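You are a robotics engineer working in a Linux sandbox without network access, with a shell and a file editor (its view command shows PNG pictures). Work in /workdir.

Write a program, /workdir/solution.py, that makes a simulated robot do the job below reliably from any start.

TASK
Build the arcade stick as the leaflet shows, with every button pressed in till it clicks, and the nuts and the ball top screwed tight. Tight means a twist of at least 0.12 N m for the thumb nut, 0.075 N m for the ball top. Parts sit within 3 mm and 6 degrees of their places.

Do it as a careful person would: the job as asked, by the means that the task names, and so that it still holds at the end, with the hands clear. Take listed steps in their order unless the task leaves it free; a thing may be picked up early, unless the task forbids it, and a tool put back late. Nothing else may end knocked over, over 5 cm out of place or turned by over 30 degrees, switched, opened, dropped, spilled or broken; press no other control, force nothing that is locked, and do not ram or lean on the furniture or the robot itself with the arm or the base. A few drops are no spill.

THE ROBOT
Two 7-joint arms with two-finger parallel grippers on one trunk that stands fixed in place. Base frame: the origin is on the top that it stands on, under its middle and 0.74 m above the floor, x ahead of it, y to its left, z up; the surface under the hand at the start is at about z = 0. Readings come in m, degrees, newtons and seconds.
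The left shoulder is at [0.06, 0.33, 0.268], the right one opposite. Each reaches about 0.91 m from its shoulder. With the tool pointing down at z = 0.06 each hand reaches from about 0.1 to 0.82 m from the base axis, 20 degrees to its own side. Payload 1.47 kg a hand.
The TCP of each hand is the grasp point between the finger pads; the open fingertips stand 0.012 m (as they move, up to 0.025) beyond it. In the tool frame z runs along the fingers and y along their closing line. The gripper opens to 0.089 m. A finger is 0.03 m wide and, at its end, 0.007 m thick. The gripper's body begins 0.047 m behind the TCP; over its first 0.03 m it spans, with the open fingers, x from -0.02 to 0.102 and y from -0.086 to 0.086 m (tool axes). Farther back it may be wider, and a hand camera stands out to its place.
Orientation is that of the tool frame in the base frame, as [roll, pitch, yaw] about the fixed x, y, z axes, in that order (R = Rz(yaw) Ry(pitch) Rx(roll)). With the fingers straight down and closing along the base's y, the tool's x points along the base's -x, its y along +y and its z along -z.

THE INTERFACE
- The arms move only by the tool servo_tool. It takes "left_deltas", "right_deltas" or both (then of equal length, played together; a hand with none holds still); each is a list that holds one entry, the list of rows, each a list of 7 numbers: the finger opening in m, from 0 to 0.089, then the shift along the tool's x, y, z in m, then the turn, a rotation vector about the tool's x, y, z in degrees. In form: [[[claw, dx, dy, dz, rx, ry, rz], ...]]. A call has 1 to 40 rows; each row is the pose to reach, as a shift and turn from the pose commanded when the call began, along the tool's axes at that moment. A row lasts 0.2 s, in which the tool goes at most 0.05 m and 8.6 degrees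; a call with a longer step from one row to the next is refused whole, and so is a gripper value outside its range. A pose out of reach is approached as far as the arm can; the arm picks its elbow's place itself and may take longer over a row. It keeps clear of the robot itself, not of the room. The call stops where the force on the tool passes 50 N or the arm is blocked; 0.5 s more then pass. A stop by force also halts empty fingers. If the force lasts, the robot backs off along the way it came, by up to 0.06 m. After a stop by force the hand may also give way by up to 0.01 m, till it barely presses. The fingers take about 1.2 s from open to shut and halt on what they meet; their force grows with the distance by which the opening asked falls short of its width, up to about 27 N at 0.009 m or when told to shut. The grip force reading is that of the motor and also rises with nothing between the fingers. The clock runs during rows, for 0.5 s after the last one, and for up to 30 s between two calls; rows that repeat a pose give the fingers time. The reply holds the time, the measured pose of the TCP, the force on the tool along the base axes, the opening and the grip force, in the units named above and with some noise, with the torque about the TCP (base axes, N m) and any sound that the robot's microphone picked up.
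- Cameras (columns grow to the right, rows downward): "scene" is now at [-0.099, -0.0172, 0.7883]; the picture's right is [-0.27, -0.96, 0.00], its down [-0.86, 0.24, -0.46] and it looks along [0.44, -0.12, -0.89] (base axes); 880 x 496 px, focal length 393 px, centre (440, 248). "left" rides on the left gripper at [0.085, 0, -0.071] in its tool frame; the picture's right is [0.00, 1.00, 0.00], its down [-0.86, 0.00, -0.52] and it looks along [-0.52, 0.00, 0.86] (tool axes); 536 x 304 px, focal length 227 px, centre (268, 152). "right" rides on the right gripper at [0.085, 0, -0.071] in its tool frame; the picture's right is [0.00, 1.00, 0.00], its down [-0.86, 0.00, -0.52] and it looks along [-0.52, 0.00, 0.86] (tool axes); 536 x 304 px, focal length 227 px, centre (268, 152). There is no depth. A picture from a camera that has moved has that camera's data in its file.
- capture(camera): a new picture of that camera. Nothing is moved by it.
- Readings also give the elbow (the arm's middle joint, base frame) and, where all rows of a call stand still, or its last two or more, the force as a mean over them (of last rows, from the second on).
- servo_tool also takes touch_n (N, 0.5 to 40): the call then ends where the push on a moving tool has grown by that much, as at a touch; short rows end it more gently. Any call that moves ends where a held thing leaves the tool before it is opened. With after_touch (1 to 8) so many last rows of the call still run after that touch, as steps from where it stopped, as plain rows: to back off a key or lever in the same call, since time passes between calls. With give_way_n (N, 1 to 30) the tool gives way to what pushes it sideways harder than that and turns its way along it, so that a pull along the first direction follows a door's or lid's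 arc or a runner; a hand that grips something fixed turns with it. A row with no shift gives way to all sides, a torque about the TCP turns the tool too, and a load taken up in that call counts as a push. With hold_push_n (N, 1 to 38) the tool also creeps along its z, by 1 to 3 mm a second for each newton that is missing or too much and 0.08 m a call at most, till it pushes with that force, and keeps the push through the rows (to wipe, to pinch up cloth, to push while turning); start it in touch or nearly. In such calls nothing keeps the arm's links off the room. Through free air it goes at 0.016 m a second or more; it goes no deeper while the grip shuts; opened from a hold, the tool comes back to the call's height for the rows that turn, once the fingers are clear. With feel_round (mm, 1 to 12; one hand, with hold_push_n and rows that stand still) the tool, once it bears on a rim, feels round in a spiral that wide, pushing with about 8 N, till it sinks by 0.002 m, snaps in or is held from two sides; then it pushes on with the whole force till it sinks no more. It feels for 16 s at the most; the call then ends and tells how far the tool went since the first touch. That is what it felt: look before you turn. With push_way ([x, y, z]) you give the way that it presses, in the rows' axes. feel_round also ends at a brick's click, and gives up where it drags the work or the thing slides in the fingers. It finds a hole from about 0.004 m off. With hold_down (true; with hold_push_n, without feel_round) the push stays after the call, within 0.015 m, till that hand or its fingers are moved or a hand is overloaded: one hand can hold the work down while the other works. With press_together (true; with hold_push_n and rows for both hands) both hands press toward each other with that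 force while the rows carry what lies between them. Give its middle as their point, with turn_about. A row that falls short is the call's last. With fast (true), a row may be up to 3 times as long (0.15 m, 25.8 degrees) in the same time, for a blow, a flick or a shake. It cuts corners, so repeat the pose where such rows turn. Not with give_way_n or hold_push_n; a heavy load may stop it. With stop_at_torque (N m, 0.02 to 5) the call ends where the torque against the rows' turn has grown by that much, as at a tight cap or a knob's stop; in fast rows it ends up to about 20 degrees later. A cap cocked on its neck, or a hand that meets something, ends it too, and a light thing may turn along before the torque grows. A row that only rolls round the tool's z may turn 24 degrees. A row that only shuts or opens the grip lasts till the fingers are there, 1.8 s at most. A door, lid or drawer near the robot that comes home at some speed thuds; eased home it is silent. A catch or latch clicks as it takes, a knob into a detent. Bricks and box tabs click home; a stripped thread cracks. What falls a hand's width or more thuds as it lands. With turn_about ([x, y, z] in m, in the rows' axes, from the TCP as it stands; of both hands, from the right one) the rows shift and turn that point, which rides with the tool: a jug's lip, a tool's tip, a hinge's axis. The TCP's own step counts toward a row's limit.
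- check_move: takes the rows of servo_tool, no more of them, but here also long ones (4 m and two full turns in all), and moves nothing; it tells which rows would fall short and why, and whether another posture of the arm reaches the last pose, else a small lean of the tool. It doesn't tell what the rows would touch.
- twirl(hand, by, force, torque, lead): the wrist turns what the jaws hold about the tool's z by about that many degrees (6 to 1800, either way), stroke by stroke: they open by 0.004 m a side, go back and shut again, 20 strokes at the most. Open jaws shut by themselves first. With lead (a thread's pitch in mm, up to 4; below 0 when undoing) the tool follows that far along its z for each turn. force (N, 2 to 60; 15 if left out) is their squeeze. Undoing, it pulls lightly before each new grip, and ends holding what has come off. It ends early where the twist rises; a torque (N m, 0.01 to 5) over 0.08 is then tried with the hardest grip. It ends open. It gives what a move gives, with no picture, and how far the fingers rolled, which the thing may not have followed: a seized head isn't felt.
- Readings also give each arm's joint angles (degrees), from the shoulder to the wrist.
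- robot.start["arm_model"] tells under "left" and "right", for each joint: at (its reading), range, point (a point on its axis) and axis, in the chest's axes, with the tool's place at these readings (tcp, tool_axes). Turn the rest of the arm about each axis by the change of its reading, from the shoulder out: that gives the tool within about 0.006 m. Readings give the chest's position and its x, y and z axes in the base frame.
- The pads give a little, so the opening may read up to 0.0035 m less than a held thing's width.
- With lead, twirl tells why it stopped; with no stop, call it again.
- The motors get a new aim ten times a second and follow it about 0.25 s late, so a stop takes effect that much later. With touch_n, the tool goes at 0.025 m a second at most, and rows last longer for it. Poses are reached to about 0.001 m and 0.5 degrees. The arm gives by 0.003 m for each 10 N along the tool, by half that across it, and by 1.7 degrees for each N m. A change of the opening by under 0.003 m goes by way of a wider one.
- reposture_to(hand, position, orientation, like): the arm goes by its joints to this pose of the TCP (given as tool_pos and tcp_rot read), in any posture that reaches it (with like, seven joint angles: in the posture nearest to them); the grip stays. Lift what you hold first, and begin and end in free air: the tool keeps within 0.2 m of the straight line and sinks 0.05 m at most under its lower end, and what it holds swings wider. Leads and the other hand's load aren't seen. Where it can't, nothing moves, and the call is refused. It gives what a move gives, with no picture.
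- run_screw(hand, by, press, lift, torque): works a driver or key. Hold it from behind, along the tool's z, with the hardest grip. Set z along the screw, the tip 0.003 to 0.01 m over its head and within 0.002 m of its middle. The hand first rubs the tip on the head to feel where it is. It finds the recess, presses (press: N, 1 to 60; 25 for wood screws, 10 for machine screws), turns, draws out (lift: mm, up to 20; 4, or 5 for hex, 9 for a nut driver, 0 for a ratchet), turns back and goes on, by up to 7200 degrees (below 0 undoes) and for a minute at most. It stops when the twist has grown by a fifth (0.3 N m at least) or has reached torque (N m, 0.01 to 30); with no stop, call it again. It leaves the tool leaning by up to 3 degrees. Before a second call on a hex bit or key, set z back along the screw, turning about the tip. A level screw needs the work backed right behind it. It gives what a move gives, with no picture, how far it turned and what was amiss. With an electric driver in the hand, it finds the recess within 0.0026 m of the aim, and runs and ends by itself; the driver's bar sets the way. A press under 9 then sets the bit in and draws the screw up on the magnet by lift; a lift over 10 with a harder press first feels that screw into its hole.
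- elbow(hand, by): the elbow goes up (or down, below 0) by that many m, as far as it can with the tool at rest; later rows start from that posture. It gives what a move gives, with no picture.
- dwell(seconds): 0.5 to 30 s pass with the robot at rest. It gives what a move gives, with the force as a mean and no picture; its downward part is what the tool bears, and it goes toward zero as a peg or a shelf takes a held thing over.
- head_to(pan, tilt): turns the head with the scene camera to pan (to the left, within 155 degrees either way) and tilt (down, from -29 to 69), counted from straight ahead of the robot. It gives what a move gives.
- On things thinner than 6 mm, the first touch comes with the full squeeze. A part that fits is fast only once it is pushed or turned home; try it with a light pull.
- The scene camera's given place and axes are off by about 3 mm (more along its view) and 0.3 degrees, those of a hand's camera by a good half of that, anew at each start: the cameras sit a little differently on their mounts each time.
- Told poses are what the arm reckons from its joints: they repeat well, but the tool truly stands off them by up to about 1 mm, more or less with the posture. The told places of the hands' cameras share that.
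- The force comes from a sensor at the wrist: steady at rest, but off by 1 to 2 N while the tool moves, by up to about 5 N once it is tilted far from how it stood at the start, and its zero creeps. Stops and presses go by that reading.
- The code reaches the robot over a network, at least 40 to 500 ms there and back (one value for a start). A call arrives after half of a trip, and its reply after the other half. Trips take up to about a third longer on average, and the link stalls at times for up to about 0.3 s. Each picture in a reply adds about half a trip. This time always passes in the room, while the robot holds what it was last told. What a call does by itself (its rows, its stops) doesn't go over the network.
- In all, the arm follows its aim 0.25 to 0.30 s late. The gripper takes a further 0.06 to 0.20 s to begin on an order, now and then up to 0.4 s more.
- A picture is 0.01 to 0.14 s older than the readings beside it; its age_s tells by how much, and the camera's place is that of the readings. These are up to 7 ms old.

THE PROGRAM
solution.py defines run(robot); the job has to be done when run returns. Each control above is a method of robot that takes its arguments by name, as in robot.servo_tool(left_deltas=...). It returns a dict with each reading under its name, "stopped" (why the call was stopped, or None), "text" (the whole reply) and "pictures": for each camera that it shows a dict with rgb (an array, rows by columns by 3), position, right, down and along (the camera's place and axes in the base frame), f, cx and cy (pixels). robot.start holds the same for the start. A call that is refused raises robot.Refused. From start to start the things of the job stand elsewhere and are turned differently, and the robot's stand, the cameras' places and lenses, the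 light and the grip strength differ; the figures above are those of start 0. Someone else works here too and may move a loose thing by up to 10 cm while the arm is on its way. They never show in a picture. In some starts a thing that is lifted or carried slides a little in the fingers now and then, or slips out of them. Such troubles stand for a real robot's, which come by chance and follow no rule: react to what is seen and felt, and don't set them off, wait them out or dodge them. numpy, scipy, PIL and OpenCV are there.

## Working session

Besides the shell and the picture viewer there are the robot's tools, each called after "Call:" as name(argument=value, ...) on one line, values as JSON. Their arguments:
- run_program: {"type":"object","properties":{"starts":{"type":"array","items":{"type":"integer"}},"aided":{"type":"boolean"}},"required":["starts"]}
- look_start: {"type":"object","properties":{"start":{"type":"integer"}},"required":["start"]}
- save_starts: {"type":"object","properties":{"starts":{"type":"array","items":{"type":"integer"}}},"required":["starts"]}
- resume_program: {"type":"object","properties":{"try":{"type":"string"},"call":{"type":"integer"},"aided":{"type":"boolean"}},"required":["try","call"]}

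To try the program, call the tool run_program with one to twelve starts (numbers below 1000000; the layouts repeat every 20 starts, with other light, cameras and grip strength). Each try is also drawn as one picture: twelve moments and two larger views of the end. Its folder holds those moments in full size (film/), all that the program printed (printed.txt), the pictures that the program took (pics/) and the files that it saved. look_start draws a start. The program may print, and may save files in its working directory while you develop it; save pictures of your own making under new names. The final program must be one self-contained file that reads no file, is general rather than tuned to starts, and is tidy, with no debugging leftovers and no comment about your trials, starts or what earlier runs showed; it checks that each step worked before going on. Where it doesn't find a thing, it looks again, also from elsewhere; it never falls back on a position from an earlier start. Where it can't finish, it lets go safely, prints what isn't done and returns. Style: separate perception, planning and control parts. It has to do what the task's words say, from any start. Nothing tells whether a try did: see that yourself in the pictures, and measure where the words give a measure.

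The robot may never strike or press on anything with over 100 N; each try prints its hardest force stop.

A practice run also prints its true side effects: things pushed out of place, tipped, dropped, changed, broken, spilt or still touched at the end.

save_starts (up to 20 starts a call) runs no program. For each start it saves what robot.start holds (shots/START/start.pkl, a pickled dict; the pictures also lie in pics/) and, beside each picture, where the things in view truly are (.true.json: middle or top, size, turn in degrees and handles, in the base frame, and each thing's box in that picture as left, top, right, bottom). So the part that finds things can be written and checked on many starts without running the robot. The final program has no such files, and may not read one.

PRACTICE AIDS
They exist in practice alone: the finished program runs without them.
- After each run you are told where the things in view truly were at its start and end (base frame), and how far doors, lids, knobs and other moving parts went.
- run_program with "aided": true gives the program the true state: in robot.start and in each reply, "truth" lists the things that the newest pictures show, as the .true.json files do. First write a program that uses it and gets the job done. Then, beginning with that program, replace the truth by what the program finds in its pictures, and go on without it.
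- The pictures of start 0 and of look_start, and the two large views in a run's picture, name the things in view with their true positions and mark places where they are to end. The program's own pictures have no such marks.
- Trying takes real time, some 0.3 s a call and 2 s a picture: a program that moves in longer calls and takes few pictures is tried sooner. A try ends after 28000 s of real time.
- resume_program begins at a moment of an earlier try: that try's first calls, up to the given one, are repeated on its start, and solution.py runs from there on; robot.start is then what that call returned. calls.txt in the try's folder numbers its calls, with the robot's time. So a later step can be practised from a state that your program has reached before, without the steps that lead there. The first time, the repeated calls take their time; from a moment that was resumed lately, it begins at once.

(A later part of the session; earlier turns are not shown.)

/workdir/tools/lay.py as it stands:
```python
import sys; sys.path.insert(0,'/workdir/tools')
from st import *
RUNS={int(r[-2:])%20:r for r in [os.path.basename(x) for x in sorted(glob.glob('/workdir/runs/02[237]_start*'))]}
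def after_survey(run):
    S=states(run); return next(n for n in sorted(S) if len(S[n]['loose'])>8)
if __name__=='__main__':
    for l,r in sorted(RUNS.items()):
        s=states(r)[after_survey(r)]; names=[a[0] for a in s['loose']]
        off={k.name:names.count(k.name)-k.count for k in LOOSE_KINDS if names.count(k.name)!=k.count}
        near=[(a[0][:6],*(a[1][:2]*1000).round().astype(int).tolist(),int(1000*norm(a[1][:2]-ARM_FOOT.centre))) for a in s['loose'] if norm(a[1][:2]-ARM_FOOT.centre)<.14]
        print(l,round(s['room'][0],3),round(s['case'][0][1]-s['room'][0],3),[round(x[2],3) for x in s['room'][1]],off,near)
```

```bash
cd /workdir && cat src/grasps.py src/planning.py
```

```text
from planning import *
# ============================================================================
# Planning: grasps, seats and views
# ============================================================================

@dataclass
class Handling:
    """How a kind is held and put in. Heights of the part's foot are over the table.

    width: what the grip reads on it; contact: height of the grip over its foot; depth: how far the fingertips reach below that;
    meets: foot height where it first can bear on something; enters: foot height to lower it to; seat: foot height when done.
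    """
    width: float
    contact: float
    depth: float
    meets: float
    enters: float
    seat: float
    play: float = 0.014


HANDLING = {
    LEVER: Handling(0.052, 0.032, 0.007, 0.022, 0.008, 0.008),
    BOARD: Handling(0.040, 0.006, 0.004, 0.022, 0.013, 0.013),
    PANEL: Handling(0.0595, 0.003, 0.005, 0.063, 0.048, 0.048, play=0.0085),
    NUT: Handling(0.0195, 0.0105, 0.0065, 0.063, 0.056, 0.051),
    TEAL: Handling(0.0328, 0.022, 0.006, 0.051, 0.044, 0.030),
    ORANGE: Handling(0.0328, 0.022, 0.006, 0.051, 0.044, 0.030),
    WHITE: Handling(0.0268, 0.022, 0.006, 0.051, 0.044, 0.030),
    SLEEVE: Handling(0.0136, 0.030, 0.008, 0.091, 0.042, 0.042),
    WASHER: Handling(0.0375, 0.0012, 0.0032, 0.091, 0.0545, 0.051),
    BALL: Handling(0.0347, 0.0148, 0.0098, 0.091, 0.085, 0.082)}


LEANS = (-58, -53, -48, -35, -20, 20, 30, 36, 48)


def seat_at(kind, spot):
    """Where a part belongs, in the case's frame; `spot` is in mm."""
    return Pose([*np.array(spot) * MM, HANDLING[kind].seat])


def entry_to(kind, seat):
    """Where the fingers leave a part, before it is pressed or screwed home."""
    return seat.raised(HANDLING[kind].enters - HANDLING[kind].seat)


def fingers_at(point, R, width, depth, inset, floor):
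    """The tool pose with axes R whose fingertips reach `depth` beyond `point` and stay above `floor`.

    Leaning fingers hold the point `inset` below their middle line.
    """
    lower_edge = np.sign(np.round(-R[2, 0], 3))
    tool = Pose(point - R @ (lower_edge * inset, 0, fingertip(width) - depth), R)
    return tool.raised(max(floor - lowest_finger(tool, width), 0))


def lowest_finger(tool, width):
    return tool([(x, 0, fingertip(width)) for x in (-FINGER_HALF_WIDTH, FINGER_HALF_WIDTH)])[:, 2].min()


def pinch(kind, pose, heading, pitch, inset=0.0, floor=0.0, width=None):
    """The tool pose that grips an upright part from outside."""
    handling = HANDLING[kind]
    depth = min(handling.depth, 0.005) if pitch else handling.depth
    floor += min(0.0015, handling.contact - 0.003)
    return fingers_at(pose.raised(handling.contact).p, tool_down(heading, pitch), width or handling.width, depth, inset, floor)


def panel_pinch(pose, flipped, pitch):
    """The tool pose that dips a corner of each finger into a hole of the panel, to pinch the web between them."""
    back, front = WHITE_HOLES[0], ORANGE_HOLES[0]
    across = unit(back - front)
    middle = (back - 12.3 * across + front + 15.3 * across) / 2 * MM
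    R = tool_down(bearing(across) - 90 + 180 * flipped, pitch if flipped else -pitch)
    dip = min(HANDLING[PANEL].depth, pose((*middle, PANEL.height))[2] - 0.0003)
    corner = (FINGER_HALF_WIDTH if flipped else -FINGER_HALF_WIDTH, 0, fingertip(0.061))
    return pose @ Pose(np.r_[middle, PANEL.height - dip] - R @ corner, R)


def grasps(kind, pose, pitches=(0,), inset=0.0, floor=0.0, width=None):
    """Tool poses that take an upright part, with their costs."""
    if kind is PANEL:
        return [(panel_pinch(pose, flipped, pitch), abs(pitch - 42) / 4 + flipped) for flipped in (0, 1) for pitch in (42, 36, 48)]
    headings = pose.yaw + np.arange(0, 360, {LEVER: 90, BOARD: 180}.get(kind, 15))
    return [(pinch(kind, pose, heading, pitch, inset, floor, width), lean_cost(pitch)) for heading in headings for pitch in pitches]


def lean_cost(pitch):
    return abs(pitch) / 15 + (pitch < 0)


def closing_lines(kind, pose):
    """The ways to close the fingers on a part that lies any way: level lines, with the width and the point to grip at."""
    handling, axis = HANDLING[kind], pose.R[:, 2]
    waist = pose((0, 0, min(handling.contact, 0.022)))
    if kind.symmetry:
        ways = [([pose.R[:, k]], 2 * kind.half[k], waist) for k in (0, 1)]
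    elif kind is BALL or abs(axis[2]) > 0.95:
        ways = [(rot_z(np.arange(0, 180, 15))[:, 0], handling.width, waist)]
    else:
        ways = [([unit(np.cross(UP, axis))], handling.width, waist), ([axis], kind.height, pose((0, 0, kind.height / 2)))]
    return [(lines, width, point) for lines, width, point in ways if abs(lines[0][2]) < 0.35]


def righting_grasps(kind, pose, lines, width, point):
    """Tool poses that take a fallen part, the cheaper the more upright it can be set down from them."""
    floor, options = corners(kind, pose)[:, 2].min() + 0.0015, []
    for line, side, pitch, aside in itertools.product(lines, (90, -90), (0, *LEANS), (0, 0.01, -0.01) if kind.symmetry else (0,)):
        tool = fingers_at(point + aside * np.cross(UP, line), tool_down(bearing(line) + side, pitch), width, 0.005, 0.004, floor)
        options.append((tool, lean_cost(pitch) + 300 * abs(aside) + footings(kind, tool, tool.inverse() @ pose)[0][1]))
    return options


@dataclass
class Manner:
    """A way to take a part: tool poses with costs, what the grip will read, and how much wider the fingers come down.

    Unless the manner is `direct`, the part has to be set down and taken anew.
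    """
    options: list
    width: float
    play: float
    cost: float = 0.0
    direct: bool = False

    @property
    def least_cost(self):
        return self.cost + min(cost for _, cost in self.options)


def manners(part, reluctance):
    """The ways to take the part, the cheapest first; leaning to take an upright one costs `reluctance` more."""
    kind, pose, handling = part.kind, part.pose, HANDLING[part.kind]
    if kind is PANEL:
        return [Manner(grasps(kind, pose), handling.width, handling.play, direct=True)]
    if not part.standing:
        return [Manner(righting_grasps(kind, pose, lines, width, point), width, play, cost)
                for play, cost in ((handling.play, 0), (0.007, 4)) for lines, width, point in closing_lines(kind, pose)]
    floor = pose.p[2] * part.fallen
    ways = [Manner(grasps(kind, pose, floor=floor), handling.width, handling.play, direct=True),
            Manner(grasps(kind, pose, LEANS, 0.007, floor), handling.width, handling.play, reluctance),
            Manner(grasps(kind, pose, LEANS, -0.007, floor), handling.width, 0.008, reluctance + 5)]
    if kind is BOARD:
        lengthwise = grasps(kind, pose @ upright((0, 0, 0), 90), (0, *LEANS), 0.007, floor, 2 * kind.half[0])
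        ways.append(Manner(lengthwise, 2 * kind.half[0], 0.01, reluctance + 5))
    return ways


def footings(kind, taken, in_hand):
    """Tool poses that let the held part go on the table at the origin, with their costs; the best first.

    It is stood upright if the hand stays clear of the table for that; else it gets a quarter turn, or lies as it was `taken`.
    """
    lay = taken @ in_hand
    turns = [unit(np.cross(lay.R[:, 2], UP)) * lay.tilt] + [angle * taken.R[:, 1] for angle in (0, 90, -90) if lay.tilt > 25]
    options = []
    for turn in turns:
        pose = Pose(R=rot_vec(turn) @ lay.R)
        tool = pose.raised(-corners(kind, pose)[:, 2].min()) @ in_hand.inverse()
        palm = (tool(PALM_SPHERES[:, :3])[:, 2] - PALM_SPHERES[:, 3]).min()
        fall, lean = max(-lowest_finger(tool, HANDLING[kind].width), 0.018 - palm, 0), 180 - tool.tilt
        if not turn.any() or lean < 59 and fall < 0.014 and not 1 < pose.tilt < 60:
            options.append((tool.raised(fall), pose.tilt / 5 + lean / 30 + 200 * fall))
    return sorted(options, key=lambda option: option[1]) or [(taken.shifted(-lay.p * (1, 1, 0)), 40.0)]


def placings(kind, target, in_hand):
    """Tool poses that bring the held part to `target`."""
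    return [target @ Pose(R=rot_z(turn)) @ in_hand.inverse() for turn in np.arange(0, 360, kind.symmetry or 15)]


def with_view_of(scene, tools):
    """Costs for tool poses over the case: the camera sees the open case best from its rim, the panel from its middle."""
    off_middle = [norm((tool(CAMERA_IN_TOOL.p) - scene.case.p)[:2]) for tool in tools]
    return [(tool, 15 * off if scene.closed else 50 * max(0.095 - off, 0)) for tool, off in zip(tools, off_middle)]


def room_at(scene, points):
    """How far these places on the table are from the nearest thing."""
    solids = scene.solids() + [solid_of(CASE, scene.case)]
    return np.min([scene.room.distance(points * (1, 1, 0))] + [solid.plan_distance(points) for solid in solids], 0)


def free_spots(scene, kind, near):
    """Yields places on the table where there is room to stand a part, with their costs; the best first."""
    points = table_grid(0.0)[::6, ::6].reshape(-1, 3)
    points = points[(points[:, 0] > 0.13) & (points[:, 0] < 0.47) & (points[:, 1] > scene.room.wall_y + 0.15)]
    points = points[(norm(points[:, :2] - ARM_FOOT.centre) > 0.26) & (room_at(scene, points) > kind.reach + 0.012)]
    cost = 150 * np.maximum(kind.reach + 0.04 - room_at(scene, points), 0) + 3 * norm((points - near)[:, :2])
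    given = []
    for k in np.argsort(cost):
        if all(norm(points[k] - spot) > 0.05 for spot in given):
            given.append(points[k])
            yield points[k], cost[k]


def load_spheres(kind, in_hand):
    """Spheres (tool frame) round a held part."""
    if kind is PANEL:
        spheres = [(x, y, 0.0015, 0.018) for x in np.linspace(-0.1, 0.1, 7) for y in np.linspace(-0.065, 0.065, 5)]
    else:
        spheres = [(0, 0, kind.height / 2, max(kind.reach, kind.height / 2))]
    spheres = np.array(spheres)
    return np.c_[in_hand(spheres[:, :3]), spheres[:, 3]]


def views(target, distance, aside=(0,), best_pitch=-31):
    """Tool poses from which the camera sees `target`, by one of the angles `aside` off its middle, with their costs."""
    options = []
    for heading, pitch, angle in itertools.product(range(0, 360, 30), (-46, -31, -15, 0), aside):
        R = tool_down(heading, pitch)
        camera = Pose(R=R) @ CAMERA_IN_TOOL
        cost = abs(pitch - best_pitch) / 10 + abs(angle) / 12 + abs(best_pitch) / 10 * abs(np.sin(np.radians(heading)))
        options.append((Pose(target - distance * camera.R @ rot_y(angle)[:, 2] - camera.p, R), cost))
    return options
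from scene import *
# ============================================================================
# Planning: postures and routes
# ============================================================================

@dataclass
class Site:
    """A planned visit: the posture at the hover point, the tool poses there and at the work, and the line between them."""
    q: np.ndarray
    hover: Pose
    work: Pose
    way_up: np.ndarray
    cost: float


class Planner:
    """Chooses postures and joint-space routes for one arm that keep clear of the room, the things and the robot.

    It avoids the `shunned` postures, where the arm was held up, and the `bumped` tool poses, where the hand met something unseen.
    """

    LINK_MARGIN = (0.014, 0.045)
    PALM_MARGIN = (0.004, 0.025)
    FINGER_MARGIN = (0.0005, 0.008)
    TRAVEL_MARGIN = (0.012, 0.03)
    SELF_MARGIN = (0.022, 0.034)
    LINK_FLOOR = 0.09
    STRAIGHT_WRIST = 15.0
    CLUTTER_HEIGHT = 0.03
    LIMIT_MARGIN = np.array([8, 8, 8, 3, 8, 8, 10])

    def __init__(self, kin, scene, rest_of_robot):
        self.kin = kin
        self.scene = scene
        self.rest_of_robot = rest_of_robot
        self.shunned = []
        self.bumped = []
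        self.random = np.random.default_rng(0)

    def slack(self, q, width, solids, load=None, travelling=False):
        """Clearance of postures `q`: below 0 is too close, 1 or more is ample."""
        fingers = finger_spheres(width)
        hand = np.vstack([PALM_SPHERES, fingers] + ([] if load is None else [load]))
        centres, radii = self.kin.spheres(q, hand)
        n_links, n_palm = len(self.kin.link_of), len(PALM_SPHERES)
        link_of = np.r_[self.kin.link_of, np.full(len(hand), 6)]
        margin = np.array([self.LINK_MARGIN] * n_links + [self.PALM_MARGIN] * n_palm
                          + [self.FINGER_MARGIN] * (len(hand) - n_palm))
        margin[link_of == 5] = (0.01, 0.03)
        if travelling:
            margin = np.maximum(margin, self.TRAVEL_MARGIN)
        gap = self.scene.room.distance(centres)
        floor = np.select([link_of == 0, link_of < 6], [-1.0, self.LINK_FLOOR], self.CLUTTER_HEIGHT if travelling else -0.01)
        floor[n_links:n_links + n_palm] = self.CLUTTER_HEIGHT if travelling else 0.01
        gap = np.minimum(gap, centres[..., 2] - floor)
        hand_centres = centres[..., n_links:, :]
        low, high = hand_centres.reshape(-1, 3).min(0), hand_centres.reshape(-1, 3).max(0)
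        for solid in solids:
            reach = norm(np.array(solid.half)) + solid.radius + 0.06
            if solid.top > low[2] - 0.06 and norm(solid.centre[:2] - np.clip(solid.centre[:2], low[:2], high[:2])) < reach:
                gap[..., n_links:] = np.minimum(gap[..., n_links:], solid.distance(hand_centres))
        slack = ((gap - radii - margin[:, 0]) / (margin[:, 1] - margin[:, 0]))[..., link_of > 0].min(-1)

        others = np.vstack([self.rest_of_robot, self.kin.foot_guard])
        gaps = [self._gap(centres[..., link_of > 0, :], radii[link_of > 0], others[:, :3], others[:, 3])]
        for near, far in ((link_of <= 1, link_of >= 4), (link_of == 1, link_of == 3), (link_of == 2, link_of >= 5), (link_of == 3, link_of == 6)):
            gaps.append(self._gap(centres[..., near, :], radii[near], centres[..., far, :], radii[far]))
        own = (np.min(gaps, 0) - self.SELF_MARGIN[0]) / (self.SELF_MARGIN[1] - self.SELF_MARGIN[0])
        return np.minimum(slack, own)

    @staticmethod
    def _gap(a, ra, b, rb):
        a, b = a.astype(np.float32), b.astype(np.float32)
        square = np.sum(a * a, -1)[..., None] + np.sum(b * b, -1)[..., None, :] - 2 * a @ np.swapaxes(b, -1, -2)
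        return (np.sqrt(np.maximum(square, 0)) - (ra[:, None] + rb).astype(np.float32)).min((-1, -2))

    def strain(self, q):
        """Penalty for postures near the joint limits or a singularity, with the wrist bent back or the elbow swung out."""
        near_limit = np.maximum(1 - self.kin.limit_gap(q) / (3 * self.LIMIT_MARGIN), 0) ** 2
        J = self.kin.jacobian(q) * np.array([1, 1, 1, 0.25, 0.25, 0.25])[:, None]
        weakest = np.sqrt(np.maximum(np.linalg.eigvalsh(J @ np.swapaxes(J, -1, -2))[..., 0], 0))
        axes, origins = self.kin.frames(q)
        swing, behind = axes[3][..., 2, 1], np.maximum(-0.15 - origins[3][..., 0], 0)
        bent_back = q[..., 5] < self.STRAIGHT_WRIST
        return (4 * near_limit.sum(-1) + 8 * np.maximum(1 - weakest / 0.07, 0) ** 2 + 3 * swing ** 2 + 25 * behind + 4 * bent_back
                + np.maximum(np.abs(q[..., 1]) - 60, 0) / 5 + np.maximum(8 - np.abs(q[..., 1]), 0) / 5)

    def sites(self, options, now, width, solids, rise, load=None, spin=0.0, slanted=False):
        """Yields ways to work at one of `options` (pose, extra cost), coming down from `rise` above it; good ones first.

        With `spin`, the tool must also be free to roll that many degrees to either side.
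        With `slanted`, it comes down on a line that leans half as much as the tool.
        """
        ways_up = np.array([UP - slanted * pose.R[:, 2] for pose, _ in options])
        ways_up /= ways_up[:, 2:]
        batches = [self.kin.postures(pose) for pose, _ in options]
        q = np.concatenate(batches)
        which = np.concatenate([np.full(len(b), k) for k, b in enumerate(batches)])
        fits = (self.kin.limit_gap(q) > self.LIMIT_MARGIN + spin * np.eye(7)[6]).all(1)
        q, which = q[fits], which[fits]
        if not len(q):
            return
        cost = self.strain(q) + np.array([extra + 12 * self._bumps_at(pose) for pose, extra in options])[which]
        for posture in self.shunned:
            cost += 20 * (np.abs(q - posture)[:, :6].max(1) < 20)
        if now is not None:
            cost += np.abs(q - now)[:, :6].max(1) / 50 + np.abs(q - now)[:, 6] / 150
        slack = np.concatenate([self.slack(chunk, width, solids) for chunk in np.array_split(q, len(q) // 300 + 1)])
        order = np.argsort(np.where(slack > 0, cost + self._crowding(slack), np.inf))[:(slack > 0).sum()]
        for first in range(0, min(len(order), 900), 60):
            batch = order[first:first + 60]
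            hovers, extra = self._approaches(q[batch], width, solids, rise * ways_up[which[batch]], load, spin)
            for k in np.argsort(cost[batch] + extra)[:min(np.isfinite(extra).sum(), 4)]:
                work, way_up = options[which[batch[k]]][0], ways_up[which[batch[k]]]
                yield Site(hovers[k], work.shifted(rise * way_up), work, way_up, float(cost[batch[k]] + extra[k]))

    def _bumps_at(self, tool):
        return sum(norm(tool.p - other.p) < 0.015 and abs(tool.R[:, 1] @ other.R[:, 1]) > 0.8 for other in self.bumped)

    def can_sink(self, q, shift, way_up, width, solids):
        """Whether the tool can go on from posture `q` by `shift`, sideways first and then down."""
        down = shift[2] * way_up
        above = self.kin.follow(q, shift - down, steps=1)[-1]
        return self.slack(self.kin.follow(above, down, steps=5), width, solids).min() > -0.15

    def _approaches(self, q, width, solids, rise, load, spin):
        """The hover postures that lead down to `q`, and their extra costs; infinite where the way isn't free."""
        path = self.kin.follow(q, rise, steps=5)
        rolls = [self.kin.follow(q, np.zeros(3), way * spin * UP, steps=int(spin / 20) + 1) for way in (1, -1) if spin]
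        checked = np.concatenate([path, *rolls])
        slack = np.minimum(self.slack(checked, width, solids).min(0), self.slack(path[-1], width, solids, load, True) + 0.01)
        ends = self.kin.frames(path[[0, -1]])[1][6]
        fits = (self.kin.limit_gap(checked) > self.LIMIT_MARGIN / 2).all((0, 2)) & (norm(ends[1] - ends[0] - rise) < 0.004)
        return path[-1], np.where(fits & (slack > 0), self._crowding(slack) + self.strain(path[-1]) / 2, np.inf)

    @staticmethod
    def _crowding(slack):
        return 8 * np.maximum(1 - slack, 0) ** 2

    def route(self, start, goal, width, solids, load=None):
        """Postures to pass through on the way from `start` to `goal`, or None."""
        def slack(q):
            return self.slack(q, width, solids, load, travelling=True)

        ends = np.array([start, goal])
        allowed = np.minimum(slack(ends) - 0.05, 0)

        def clear(a, b):
            line = np.linspace(a, b, int(np.abs(b - a).max() / 2.5) + 2)
            near_end = np.abs(line[:, None] - ends).max(-1) < 25
            need = np.where(near_end, allowed, 0).min(1)
            coarse = slice(len(line) // 8, None, len(line) // 4 + 1)
            return bool((slack(line[coarse]) >= need[coarse]).all() and (slack(line) >= need).all())

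        if clear(start, goal):
            return self._split([start, goal])
        lifted = [self.kin.follow(ends, h * UP)[-1] for h in (0.06, 0.14)]
        middle = [(pair[0] + pair[1]) / 2 for pair in lifted]
        for spread in (12, 30, 60):
            blend = self.random.random((150, 1))
            vias = lifted[0][0] * blend + lifted[0][1] * (1 - blend) + self.random.normal(0, spread, (150, 7))
            vias = np.vstack(middle + lifted + [vias])
            vias = vias[(self.kin.limit_gap(vias) > self.LIMIT_MARGIN / 2).all(1)]
            vias = vias[slack(vias) > 0.3]
            length = norm(vias - start) + norm(vias - goal) + 150 * (1 + self.kin.frames(vias)[0][6][:, 2, 2])
            vias = vias[np.argsort(length)[:30]]
            from_start, to_goal = [], []
            for via in vias:
                first, second = clear(start, via), clear(via, goal)
                if first and second:
                    return self._split([start, via, goal])
                from_start += [via] * first
                to_goal += [via] * second
            for a, b in sorted(itertools.product(from_start, to_goal), key=lambda ab: norm(ab[0] - ab[1]))[:40]:
                if clear(a, b):
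                    return self._split([start, a, b, goal])
        return None

    def _split(self, postures):
        """Cuts the legs that the robot would refuse: where the tool strays, and long ones with the wrist bent back."""
        result = []
        for a, b in zip(postures, postures[1:]):
            track = self.kin.frames(np.linspace(a, b, 15))[1][6]
            strays = norm(track - np.linspace(track[0], track[-1], 15)).max() > 0.14
            sinks = track[:, 2].min() < min(track[0, 2], track[-1, 2]) - 0.03
            awkward = min(a[5], b[5]) < self.STRAIGHT_WRIST and np.abs(b - a)[:6].max() > 40
            result += self._split([a, (a + b) / 2, b]) if strays or sinks or awkward else [b]
        return result
```

```bash
cd /workdir && cat src/scene.py src/control.py
```

```text
from finders import *
# ============================================================================
# Perception: what is known of the scene
# ============================================================================

CASE_FLOOR = 0.008
PANEL_LEVEL = CASE.height + PANEL.height
KIT_BORDER = 0.35
ARM_FOOT = Solid(np.array([0.06, -0.33]), 0.009, 0.063)


@dataclass(eq=False)
class Part:
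    """A loose part; `merit` tells how sure the find is, and `grain` is the size of a pixel in the picture that showed it.

    A `fallen` one was fitted from several sides, and may lie any way and at any height.
    """
    kind: Kind
    pose: Pose
    merit: float
    grain: float
    fallen: bool = False

    @property
    def standing(self):
        return self.pose.tilt < 0.1

    @property
    def turn_shows(self):
        """Whether a turn about the vertical changes how the part looks and is to be taken."""
        return bool(self.kind.symmetry) or self.kind is not BALL and abs(self.pose.R[2, 2]) < 0.95

    def solids(self):
        if self.standing:
            return solids_of(self.kind, self.pose)
        points = corners(self.kind, self.pose)
        centre, size, yaw = cv2.minAreaRect(points[:, :2].astype(np.float32))
        return [Solid(np.array(centre), points[:, 2].max(), 0.005, np.array(size) / 2 - 0.005, yaw)]


def solid_of(kind, pose):
    return Solid(pose.p, pose.p[2] + kind.height, kind.radius, kind.half, pose.yaw)


def solids_of(kind, pose):
    if kind in BUTTONS:
        return [Solid(pose.p, pose.p[2] + 0.024, kind.radius), Solid(pose.p, pose.p[2] + kind.height, kind.radius - 0.004)]
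    return [solid_of(kind, pose)] + [Solid(pose.p, pose.p[2] + 0.083, 0.005)] * (kind is LEVER)


def stand_under(kind, pose):
    """The wooden stand that the panel or the washer lies on."""
    if kind is WASHER:
        return [Solid(pose.p, 0.014, 0.014)]
    rails = [Solid(pose((u, 0, 0)), 0.012, 0.002, (0.004, 0.05), pose.yaw) for u in (-0.062, 0.062)]
    return rails + [Solid(pose.p, 0.004, 0.0, (0.062, 0.008), pose.yaw)]


class Scene:
    """The room, the case with what is mounted in it (kind and pose in the case's frame), and the loose parts.

    `homes` are the poses in which parts were taken from their stands. Of the `upset` kinds, a part has been out of hand,
    so a new find need not stand upright. `decoys` are patches of colour (kind and place) that turned out to be no part.
    `shaft_shift` is how far the lever's shaft stands off its place, in the case's axes.
    """

    def __init__(self, room):
        self.room = room
        self.case = None
        self.mounted = []
        self.loose = []
        self.homes = {}
        self.upset = set()
        self.decoys = []
        self.shaft_shift = np.zeros(3)

    def missing(self, kind):
        return kind.count - sum(other is kind for other, _ in self.mounted)

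    @property
    def closed(self):
        return not self.missing(PANEL)

    def solids(self, without=None):
        """Everything on the table that the hand has to keep clear of."""
        if self.case is None:
            return [Solid(np.zeros(2), 0.09, half=(1, 1))]
        solids = [Solid(np.array([0, self.case.p[1] + KIT_BORDER + 0.52]), 0.065, half=(1, 0.5)), ARM_FOOT]
        if not self.closed:
            for u, v, half in ((106, 0, (4, 75)), (-106, 0, (4, 75)), (0, 71, (110, 4)), (0, -71, (110, 4))):
                solids.append(Solid(self.case((u * MM, v * MM, 0)), CASE.height, 0, np.array(half) * MM, self.case.yaw))
        solids += [Solid(self.case(np.r_[stud * MM, 0]), 0.063, 0.003) for stud in STUDS]
        solids += [solid for kind, pose in self.homes.items() for solid in stand_under(kind, pose)]
        solids += [solid for kind, seat in self.mounted for solid in solids_of(kind, self.case @ seat)]
        solids += [solid for part in self.loose if part is not without for solid in part.solids()]
        if without is not None and without.fallen:
            foot = corners(without.kind, without.pose)[:, 2].min()
            solids = [solid for solid in solids if solid.top > foot + 0.004 or solid.plan_distance(without.pose.p) > 0]
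        return solids

    def floor_at(self, points):
        """The height of the table, or of the case's floor or the panel, at these places."""
        return (solid_of(CASE, self.case).plan_distance(points) < 0) * (PANEL_LEVEL if self.closed else CASE_FLOOR)

    def likely(self, points):
        """How likely a loose part stands at these places: not at all in fixed things, less so among the neighbouring kit."""
        ground = points * (1, 1, 0)
        free = (self.room.distance(ground) > 0.003) & (norm(ground - (0.015, 0, 0)) > 0.075)
        for solid in [solid_of(CASE, self.case), ARM_FOOT] + [part.solids()[0] for part in self.of_kind(PANEL)]:
            free &= solid.plan_distance(points) > 0.003
        return free * np.where(self.foreign(points), 0.6, 1.0)

    def foreign(self, points):
        return points[..., 1] > self.case.p[1] + KIT_BORDER

    def behind_case(self, point, eye):
        """Whether the case hides the table under this point from `eye`."""
        depth = solid_of(CASE, self.case).distance(np.linspace(point * (1, 1, 0), eye, 60))
        return bool(depth[0] > 0 > depth.min())

    def in_plain_view(self, picture, part):
        corners = part.pose(np.vstack(part.kind.shape.pieces)[::5])
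        ray = np.linspace(part.pose.raised(0.7 * part.kind.height).p, picture.eye, 40)
        blockers = self.solids(without=part) + [solid_of(CASE, self.case)]
        return picture.sees(corners).mean() > 0.85 and all(solid.distance(ray).min() > 0.002 for solid in blockers)

    def update(self, picture, held=None):
        """Brings the loose parts up to date with what the picture shows."""
        if held is not PANEL and PANEL not in self.upset:
            self._update_panel(picture)
        fallen = [corners(part.kind, part.pose) for part in self.loose if part.fallen]
        picture = picture.without([self.case(PANEL_PRINT[0] + CASE.height * UP), *fallen])
        found = [Part(kind, fit.pose, merit(kind, fit) * fit.seen ** 0.3 - 0.3 * self.foreign(fit.pose.p), picture.pixel_size(fit.pose.p))
                 for kind, fit in find_parts(picture, [kind for kind in LOOSE_KINDS if self.missing(kind)], self.likely)]
        found = [new for new in found if new.kind not in self.upset
                 or any(norm(new.pose.p - part.pose.p) < 0.012 for part in self.of_kind(new.kind) if not part.fallen)]
        for part in [part for part in self.loose if part.kind is not PANEL and not part.fallen]:
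            rivals = [new for new in found if overlap(new.kind, new.pose, part.kind, part.pose)]
            grain = picture.pixel_size(part.pose.p)
            if rivals:
                moved = rivals[0].kind is part.kind and norm(rivals[0].pose.p - part.pose.p) > 0.008 and rivals[0].merit > 0.85
                keep = self._worth(part) > max(map(self._worth, rivals)) and not (moved and grain < 1.5 * part.grain)
                found = [new for new in found if not (keep and new in rivals)]
            else:
                doubted = grain < 0.75 * part.grain or colour_share(picture, part.kind.shape, part.pose, part.kind.colours) < 0.04
                keep = not (doubted and self.in_plain_view(picture, part))
            if not keep:
                self.loose.remove(part)
        self.loose += found
        for kind in LOOSE_KINDS:
            ranked, wanted = self.of_kind(kind), self.missing(kind) - (held is kind)
            for spare in ranked[wanted:]:
                if spare.merit <= 0.8 or any(norm(spare.pose.p - part.pose.p) < 0.03 for part in ranked[:wanted]):
                    self.loose.remove(spare)

    def confirm(self, picture, part):
        """Takes in a close picture of a part; returns the part as it shows there, or None if it has gone."""
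        kind = part.kind
        self.update(picture)
        if part.fallen:
            return self._confirm_fallen(picture, part)
        there = [other for other in self.loose if overlap(other.kind, other.pose, kind, part.pose)]
        same = [other for other in there if other.kind is kind and norm(other.pose.p - part.pose.p) < 0.012]
        if there and not same:
            return None
        fit = refine([picture], kind.shape, (same or [part])[0].pose, SLIDE_AND_TURN if kind.symmetry else SLIDE, (5, 2.5, 1.5, 1.5))
        self.loose = [other for other in self.loose if other not in same]
        if merit(kind, fit) < (0.5 if same else 0.8):
            return None
        self.loose.append(Part(kind, fit.pose, merit(kind, fit), picture.pixel_size(fit.pose.p)))
        return self.loose[-1]

    def _confirm_fallen(self, picture, part):
        self.loose.remove(part)
        fit = refine([picture], ALL_ROUND[part.kind], part.pose, SLIDE_AND_TURN if part.turn_shows else SLIDE, (4, 2.5, 1.5, 1.5))
        log('   fallen seen', (fit.pose.p - part.pose.p) / MM, round(fit.quality, 2), round(fit.seen, 2))  # DEV
        if fit.quality < 0.35:
            return None
        part.pose = fit.pose
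        self.loose.append(part)
        return part

    def lacking(self, kind):
        """Whether fewer parts of this kind have been found than are still to be mounted."""
        return len(self.of_kind(kind)) < self.missing(kind)

    def past_known(self, picture, kind):
        """The picture without the parts that are accounted for, to seek one of this kind in."""
        known = [corners(part.kind, part.pose) for part in self.loose if part.merit > 0.8 and part.kind is not PANEL or part.kind is kind]
        return picture.without(known + [piece for other in self.mounted if other[0] is not PANEL for piece in self.showing(*other)])

    def strays(self, picture, kind, near=None):
        """The places where the picture seems to show a further part of this kind, in any stance; the likeliest first.

        A part that was lost `near` some place has most likely stayed close to it.
        """
        def prior(points):
            return 1.0 if near is None else 1 / (1 + (norm((points - near)[..., :2]) / 0.15) ** 2)

        picture = self.past_known(picture, kind)
        fits = [fit for _, fit in find_parts(picture, [kind] * (kind is not PANEL), lambda points: self.likely(points) * prior(points))]
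        for floor in {0.0, float(self.floor_at(self.case.p))}:
            level = floor + (0.025 if kind in (PANEL, LEVER) else min(kind.height / 2, 0.015))
            colour, cells = colour_from_above([picture], level, kind.colours), table_grid(level)
            colour *= (self.floor_at(cells) == floor) * (self.room.distance(cells) > 0.005) * (ARM_FOOT.plan_distance(cells) > 0)
            answer = cv2.filter2D(colour, -1, colour_filter(kind))
            places = peaks(answer * (answer > 0.08) * prior(cells), 0, 0.03, 3 if kind.symmetry else 5)
            fits += [fit_fallen([picture], kind, place + level * UP, floor) for place in places]
        fits = [fit for fit in fits if fit.quality > (0.55 if kind is WASHER else 0.35) and self.room.distance(fit.pose(patch_of(kind))) > 0
                and colour_share(picture, ALL_ROUND[kind], fit.pose, kind.colours) > least_colour(kind)]
        fits.sort(key=lambda fit: -fit.quality * fit.seen ** 0.5 * prior(fit.pose.p))
        log('   strays', kind.name, [(*(f.pose.p / MM).round().astype(int).tolist(), round(f.pose.tilt), round(float(f.quality), 2), round(f.seen, 2)) for f in fits[:4]])  # DEV
        return [fit.pose(patch_of(kind)) for fit in fits]

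    def is_decoy(self, kind, place):
        return any(other is kind and norm(decoy[:2] - place[:2]) < 0.012 for other, decoy in self.decoys)

    def identify(self, pictures, kind, place):
        """Takes in close pictures of a stray patch; returns whether it is a part of this kind."""
        pictures, floor = [self.past_known(picture, kind) for picture in pictures], float(self.floor_at(place))
        fit = fit_fallen(pictures, kind, place, floor) if pictures else Fit(Pose(), 0.0, 0.0)
        log('   identify', kind.name, fit.pose.p / MM, 'axis', fit.pose.R[:, 2], round(fit.pose.tilt, 1), round(fit.quality, 2), round(fit.seen, 2))  # DEV
        vivid = kind in VIVID and all(colour_share(picture, ALL_ROUND[kind], fit.pose, kind.colours) > 0.6 for picture in pictures)
        if fit.quality < (0.33 if vivid else 0.46) or fit.seen < 0.4:
            self.decoys.append((kind, place))
            return False
        pose = fit.pose
        if pose.tilt < (3 if kind is PANEL else 12):
            pose = upright(pose.p, pose.yaw)
            pose = pose.raised(floor - pose.p[2]) if pose.p[2] < floor + 0.003 else pose
        self.loose = [part for part in self.loose if part.merit > 0.8 or norm(part.pose.p[:2] - place[:2]) > 0.025]
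        self.loose.append(Part(kind, pose, 2.0, 0.001, fallen=True))
        return True

    @staticmethod
    def _worth(part):
        return part.merit - 0.3 * np.log2(part.grain)

    def _update_panel(self, picture):
        for part in self.candidates(PANEL):
            fit = refine([picture], PANEL.shape, part.pose, SLIDE_AND_TURN, (4, 2.5, 1.5))
            if fit.seen > 0.45 and fit.quality < 0.3:
                self.loose.remove(part)
            elif fit.seen > 0.45:
                part.pose = fit.pose
        if not self.closed and not self.candidates(PANEL):
            self.add_panel(find_panel([picture]))

    def add_panel(self, fit):
        if fit is not None:
            self.loose = [part for part in self.loose if part.kind is not PANEL] + [Part(PANEL, fit.pose, fit.quality, 0.001)]

    def take(self, part):
        """Notes that a part has been lifted; its stand stays."""
        self.loose = [other for other in self.loose if other is not part]
        if part.kind in STAND_HEIGHT and part.pose.p[2] > 0.005 and not part.fallen:
            self.homes[part.kind] = part.pose

    def of_kind(self, kind):
        return sorted((part for part in self.loose if part.kind is kind), key=lambda part: -part.merit)

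    def candidates(self, kind):
        """The loose parts that may be of this kind, the likeliest first; from afar, the ball looks like an orange button."""
        alike = [part for part in self.loose if {part.kind, kind} == {ORANGE, BALL} and part.grain > 0.001]
        return self.of_kind(kind) + sorted(alike, key=lambda part: part.merit)

    def track_case(self, picture):
        """Fits the case, or the panel on it, to the picture; returns whether that worked."""
        hidden = [piece for kind, seat in self.mounted if kind is not PANEL for piece in self.showing(kind, seat)]
        picture = picture.without(hidden)
        shape = PANEL.shape.placed(Pose(CASE.height * UP)) if self.closed else CASE.shape
        fit = refine([picture], shape, self.case, SLIDE_AND_TURN, (3.5, 2.5, 1.5, 1.5), count=400, trust=6)
        log('   case', fit.pose.p[:2] / MM, round(fit.pose.yaw, 2), round(fit.quality, 2), round(fit.seen, 2))  # DEV
        if fit.quality < 0.35 or fit.seen < 0.12:
            return False
        self.case = fit.pose
        return True

    def track_shaft(self, picture):
        """Measures where the shaft with its sleeve stands; the lever unit has some play in its brackets."""
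        place = self.case @ Pose(np.r_[LEVER_AT * MM, 0])
        fit = refine([picture], SLEEVED_SHAFT, search([picture], SLEEVED_SHAFT, place, 0.003, 0.0005), SLIDE, (1.5, 1.5))
        log('   shaft', (fit.pose.p - place.p) / MM, round(fit.quality, 2))  # DEV
        if fit.quality > 0.38:
            self.shaft_shift = place.inverse()(fit.pose.p)

    def refind_case(self, picture):
        """Looks for the case anywhere in the picture; returns whether it is there."""
        fit = find_panel([picture], CASE.height) if self.closed else find_case([picture])
        if fit is not None:
            self.case = upright(fit.pose.p * (1, 1, 0), fit.pose.yaw)
        return fit is not None

    def locate(self, picture, kind, seat):
        """Where the picture shows a part of this kind, if that is about at `seat`; else None."""
        if kind is PANEL:
            fit = refine([picture], PANEL.shape, self.case @ seat, SLIDE_AND_TURN, (4, 2.5, 1.5), count=400)
            log('   sits panel', (fit.pose.p - (self.case @ seat).p) / MM, round(fit.quality, 2), round(fit.seen, 2))  # DEV
            return fit.pose if fit.quality > 0.5 and norm(fit.pose.p - (self.case @ seat).p) < 0.0025 else None
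        shape = Shape(self.showing(kind, seat), kind.shape.contrast)
        picture = picture.without([piece for other in self.mounted if other[0] is SLEEVE and kind is WASHER for piece in self.showing(*other)])
        fit = refine([picture], shape, Pose(), SLIDE, (4, 2.5, 1.5))
        coloured = colour_share(picture, shape, fit.pose, kind.colours)
        log('   sits', kind.name, fit.pose.p[:2] / MM, round(fit.quality, 2), round(fit.seen, 2), 'colour', round(coloured, 2))  # DEV
        play = 0.004 if kind in (SLEEVE, WASHER, BALL) else 0.0028
        if fit.quality > 0.4 and norm(fit.pose.p) < play and (kind not in (TEAL, ORANGE) or coloured > 0.3):
            return fit.pose @ self.case @ seat
        return None

    def showing(self, kind, seat):
        """The pieces of a mounted part that are not under the panel."""
        floor = PANEL_LEVEL if self.closed else 0.0
        pieces = [piece for piece in kind.shape.placed(self.case @ seat).pieces if piece[:, 2].max() > floor]
        return [np.maximum(piece, (-np.inf, -np.inf, floor)) for piece in pieces]
from grasps import *
# ============================================================================
# Control: the arms
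# ============================================================================

OUT_OF_REACH = 'the place is out of reach'


class Trouble(Exception):
    """A step did not work out."""


class Arm:
    """One arm's moves. It keeps track of the commanded pose, which the rows are relative to."""

    def __init__(self, link, side):
        self.link = link
        self.side = side
        self.kin = Kinematics(link.robot.start['arm_model'][side], np.array(link.reply['chest position']))
        self.aim = self.pose
        self.opening = FULL_OPEN

    def reading(self, name):
        return np.array(self.link.reply[f'{self.side}_{name}'])

    @property
    def pose(self):
        return Pose(self.reading('tool_pos'), Rotation.from_euler('xyz', self.reading('tcp_rot'), degrees=True).as_matrix())

    @property
    def q(self):
        return self.reading('joint angles')

    @property
    def width(self):
        return float(self.reading('width'))

    @property
    def force(self):
        return self.reading('force')

    def spheres(self):
        centres, radii = self.kin.spheres(self.q, np.vstack([PALM_SPHERES, finger_spheres(self.width)]))
        return np.c_[centres, radii]

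    def aim_for(self, pose):
        """The pose to command so that the tool comes to stand at `pose`, given how far it stands off its aim now."""
        return pose.shifted(self.aim.p - self.pose.p)

    def call(self, name, **arguments):
        """Runs a control that leaves the tool wherever it ends."""
        reply = self.link.call(name, hand=self.side, **arguments)
        self.aim = self.pose
        return reply

    def play(self, poses, opening=None, **options):
        """Sends the tool through `poses`, one row each; returns why it stopped early, or None."""
        opening = self.opening if opening is None else float(np.clip(opening, 0, FULL_OPEN))
        back = self.aim.inverse()
        rows = [[opening, *map(float, back(p.p)), *map(float, turn_of(back.R @ p.R))] for p in poses]
        reply = self.link.call('servo_tool', **{f'{self.side}_deltas': [rows]}, **options)
        self.opening = opening
        short = 'out of reach' in reply['text'] and norm(self.pose.p - poses[-1].p) > 0.002
        stopped = reply['stopped'] or (OUT_OF_REACH if short else None)
        self.aim = self.pose if stopped or 'hold_push_n' in options else poses[-1]
        return stopped

    def line(self, start, goal, step):
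        turn = turn_of(goal.R @ start.R.T)
        count = int(max(1, np.ceil(norm(goal.p - start.p) / step), np.ceil(norm(turn) / 8)))
        return [Pose(start.p + (goal.p - start.p) * t, rot_vec(turn * t) @ start.R) for t in np.arange(1, count + 1) / count]

    def move(self, *goals, opening=None, step=0.04, rest=0, **options):
        """Straight moves through `goals`, followed by `rest` rows at rest."""
        poses = [self.aim]
        for goal in goals:
            poses += self.line(poses[-1], goal, step)
        return self.play(poses[1:] + poses[-1:] * rest, opening, **options)

    def shift(self, by, **options):
        return self.move(self.aim.shifted(np.asarray(by, float)), **options)

    def roll(self, degrees, lead=0.0, start=None):
        """Poses that turn the tool about its z and advance it by `lead` per turn; the first rows give the fingers time."""
        angles = np.r_[np.sign(degrees) * np.array([0.5, 1]), np.linspace(0, degrees, int(abs(degrees) / 23.5) + 2)[1:]]
        return [(start or self.aim) @ Pose((0, 0, lead * angle / 360), rot_z(angle)) for angle in angles]

    def grip(self, opening):
        return self.play([self.aim], opening)

    def reposture(self, q, pose=None):
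        pose = self.kin.tool(q) if pose is None else pose
        reply = self.call('reposture_to', position=pose.p.tolist(), like=q.tolist(),
                          orientation=Rotation.from_matrix(pose.R).as_euler('xyz', degrees=True).tolist())
        if not reply['stopped']:
            self.aim = pose
        return reply['stopped']


class Link:
    """The line to the robot; it remembers the newest readings."""

    def __init__(self, robot):
        self.robot = robot
        self.reply = robot.start
        self.clicks = 0

    def call(self, name, **arguments):
        self.reply = {**self.reply, **getattr(self.robot, name)(**arguments)}
        heard = [line for line in self.reply['text'].splitlines() if line.startswith('heard')]
        self.clicks += any('snap' in line or 'click' in line for line in heard)
        self.calls = getattr(self, 'calls', 0) + 1  # DEV
        if self.reply['time'] > TIME_CAP: raise SystemError('time cap')  # DEV
        extra = [l for l in self.reply['text'].split('\n') if not l.startswith(('left_', 'right_', 'chest', 'head', 'time', 'left j', 'right j', 'taken'))]  # DEV
        extra = [l.split('; the commanded')[0].replace('(right hand): the force on the tool changed by as much as was asked', 'touch') for l in extra]  # DEV
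        if name != 'capture' and any(extra): log('     #', self.calls, name, self.reply['time'], extra, np.array(self.reply['right_force']))  # DEV
        return self.reply
TIME_CAP = 2200  # DEV
def truth(worker, kind, pose):  # DEV
    things = [t for t in worker.link.reply.get('truth') or [] if t['name'].endswith(kind.name)]  # DEV
    if not things: return ''  # DEV
    t = min(things, key=lambda t: norm(np.array(t['centre'][:2]) - pose.p[:2]))  # DEV
    return f"TRUE {(np.array(t['centre']) * 1000).round().astype(int).tolist()} yaw {t.get('yaw')} tilt {t.get('tilt')} z {t.get('foot_top_z')}"  # DEV
def dump(worker, shot):  # DEV
    import pickle  # DEV
    state = dict(reply={k: v for k, v in worker.link.reply.items() if k not in ('pictures', 'text')}, correction=worker.correction, rest=worker.planner.rest_of_robot, spheres=worker.arm.spheres()[:len(worker.arm.kin.link_of)],  # DEV
                 case=worker.scene.case and (worker.scene.case.p, worker.scene.case.R), room=(worker.scene.room.wall_y, worker.scene.room.leaflets), load=worker.load and (worker.load.kind.name, worker.load.in_hand.p, worker.load.in_hand.R),  # DEV
                 mounted=[(k.name, s.p) for k, s in worker.scene.mounted], loose=[(p.kind.name, p.pose.p, p.pose.R, p.merit, p.grain, p.fallen) for p in worker.scene.loose], homes=[(k.name, p.p, p.R) for k, p in worker.scene.homes.items()], upset=[k.name for k in worker.scene.upset], truth=worker.link.reply.get('truth'))  # DEV
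    with open('states.pkl', 'ab') as out: pickle.dump((worker.link.calls, state), out)  # DEV
```

```bash
cd /workdir && cat tools/st.py tools/reach.py tools/digest.sh tools/par.sh; ls runs | tail -20
```

```text
import sys,os; sys.path.insert(0,'/workdir/tools'); sys.path.insert(0,'/workdir/src'); os.chdir('/tmp')
from vis import draw,save,loadpic,glob,time
from job import *
import pickle,functools
np.set_printoptions(precision=2,suppress=True,linewidth=190)
KN={k.name:k for k in LOOSE_KINDS+[PANEL,CASE]}
@functools.lru_cache(None)
def states(run):
    out={}
    with open(glob.glob(f'/workdir/runs/{run}')[0]+'/states.pkl','rb') as f:
        while True:
            try: n,s=pickle.load(f); out[n]=s
            except EOFError: return out
def get(run,n,corr=None):
    S=states(run); s=S[n]; r=s['reply']
    files=sorted(glob.glob(f'/workdir/runs/{run}/pics/*_right.png'),key=lambda f:int(os.path.basename(f).split('_')[0]))
    files=files[len(files)-len(S):]; f=files[sorted(S).index(n)]
    tool=Pose(r['right_tool_pos'],Rotation.from_euler('xyz',r['right_tcp_rot'],degrees=True).as_matrix())
    p=Picture(loadpic(f),S[max(S)]['correction'] if corr is None else corr,np.vstack([s['rest'],s['spheres']]),[tool(x) for x in finger_pieces(r['right_width'])])
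    sc=Scene(Room(*s['room'])); sc.case=s['case'] and Pose(*s['case']); sc.mounted=[(KN[k],Pose(x)) for k,x in s['mounted']]
    sc.loose=[Part(KN[a[0]],Pose(a[1],a[2]),*a[3:]) for a in s['loose']]; sc.homes={KN[k]:Pose(a,b) for k,a,b in s.get('homes',[])}; sc.upset={KN[k] for k in s.get('upset',[])}; p.truth=s.get('truth') or r.get('truth')
    p.scene,p.tool,p.reply,p.file,p.n,p.run=sc,tool,r,f,n,run; p.load=s['load'] and Load(KN[s['load'][0]],Pose(*s['load'][1:]),tool)
    return p
def planner(p):
    st=pickle.load(open('/workdir/shots/0/start.pkl','rb'))
    K=Kinematics(st['arm_model']['right'],np.array(p.reply['chest position'])); return Planner(K,p.scene,states(p.run)[p.n]['rest'])
import sys; sys.path.insert(0,'/workdir/tools')
from lay import *
def best(P,options,q0,width,solids,rise,load=None,spin=0,slanted=False):
    for site in itertools.islice(P.sites(options,q0,width,solids,rise,load,spin,slanted),8):
        if P.route(q0,site.q,width,P.scene.solids(),load) is not None: return site
def show(a): return f"{a and round(a.cost,1)}{'f' if a and a.q[5]<15 else ''}{'b' if a and abs(a.q[1])>62 else ''}"
def setup(l):
    run=RUNS[l]; p=get(run,after_survey(run)); P=planner(p); sc=p.scene; sc.room.wall_y=round(sc.case.p[1],2)-0.414
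    q0=next(P.sites([(Pose(sc.case.p+(0.04,0.03,.17),tool_down(h)),0) for h in (150,180,210)],None,.04,[],0)).q
    return p,P,sc,q0
def layout(l,limit=8.0):
    p,P,sc,q0=setup(l); out=[]
    for kind,spot in STEPS:
        own=[x for x in sc.candidates(kind) if x.kind is kind]; seat=seat_at(kind,spot)
        if own:
            part=own[0]; r=[]
            for m in manners(part,3):
                r.append(best(P,m.options,q0,m.width+m.play,sc.solids(part),.095,slanted=not m.direct))
                if r[-1] and r[-1].cost<limit: break
            else: out.append(f"{kind.name[:6]}{(part.pose.p[:2]*1000).round().astype(int).tolist()} "+'/'.join(map(show,r)))
            sc.take(part)
        sc.mounted.append((kind,seat))
    print(l,'; '.join(out),flush=True)
if __name__=='__main__':
    for l in eval(sys.argv[1]):
        if l in RUNS: layout(l)
#!/bin/bash
for d in "$@"; do echo "== $d"; grep -E "TROUBLE|DOUBT|DROP|refused|posture off|not there|replan|sink short|leant|thud|crack|force on the tool passed|leaning|hardest" $d/log.txt | cut -c1-170 | head -${N:-24}; tail -1 $d/printed.txt | cut -c1-200; done
#!/bin/bash
export OMP_NUM_THREADS=1 OPENBLAS_NUM_THREADS=1
python3 /workdir/tools/$1 'range(0,20,2)' > /tmp/r0.txt 2>&1 & python3 /workdir/tools/$1 'range(1,20,2)' > /tmp/r1.txt 2>&1; wait; sort -n -s /tmp/r0.txt /tmp/r1.txt
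030_start2
031_start65
031_start68
031_start75
031_start76
032_start10
032_start11
033_start45
034_start80
034_start81
034_start82
034_start83
035_start84
035_start85
035_start86
035_start87
036_start88
036_start89
036_start90
037_start59
```

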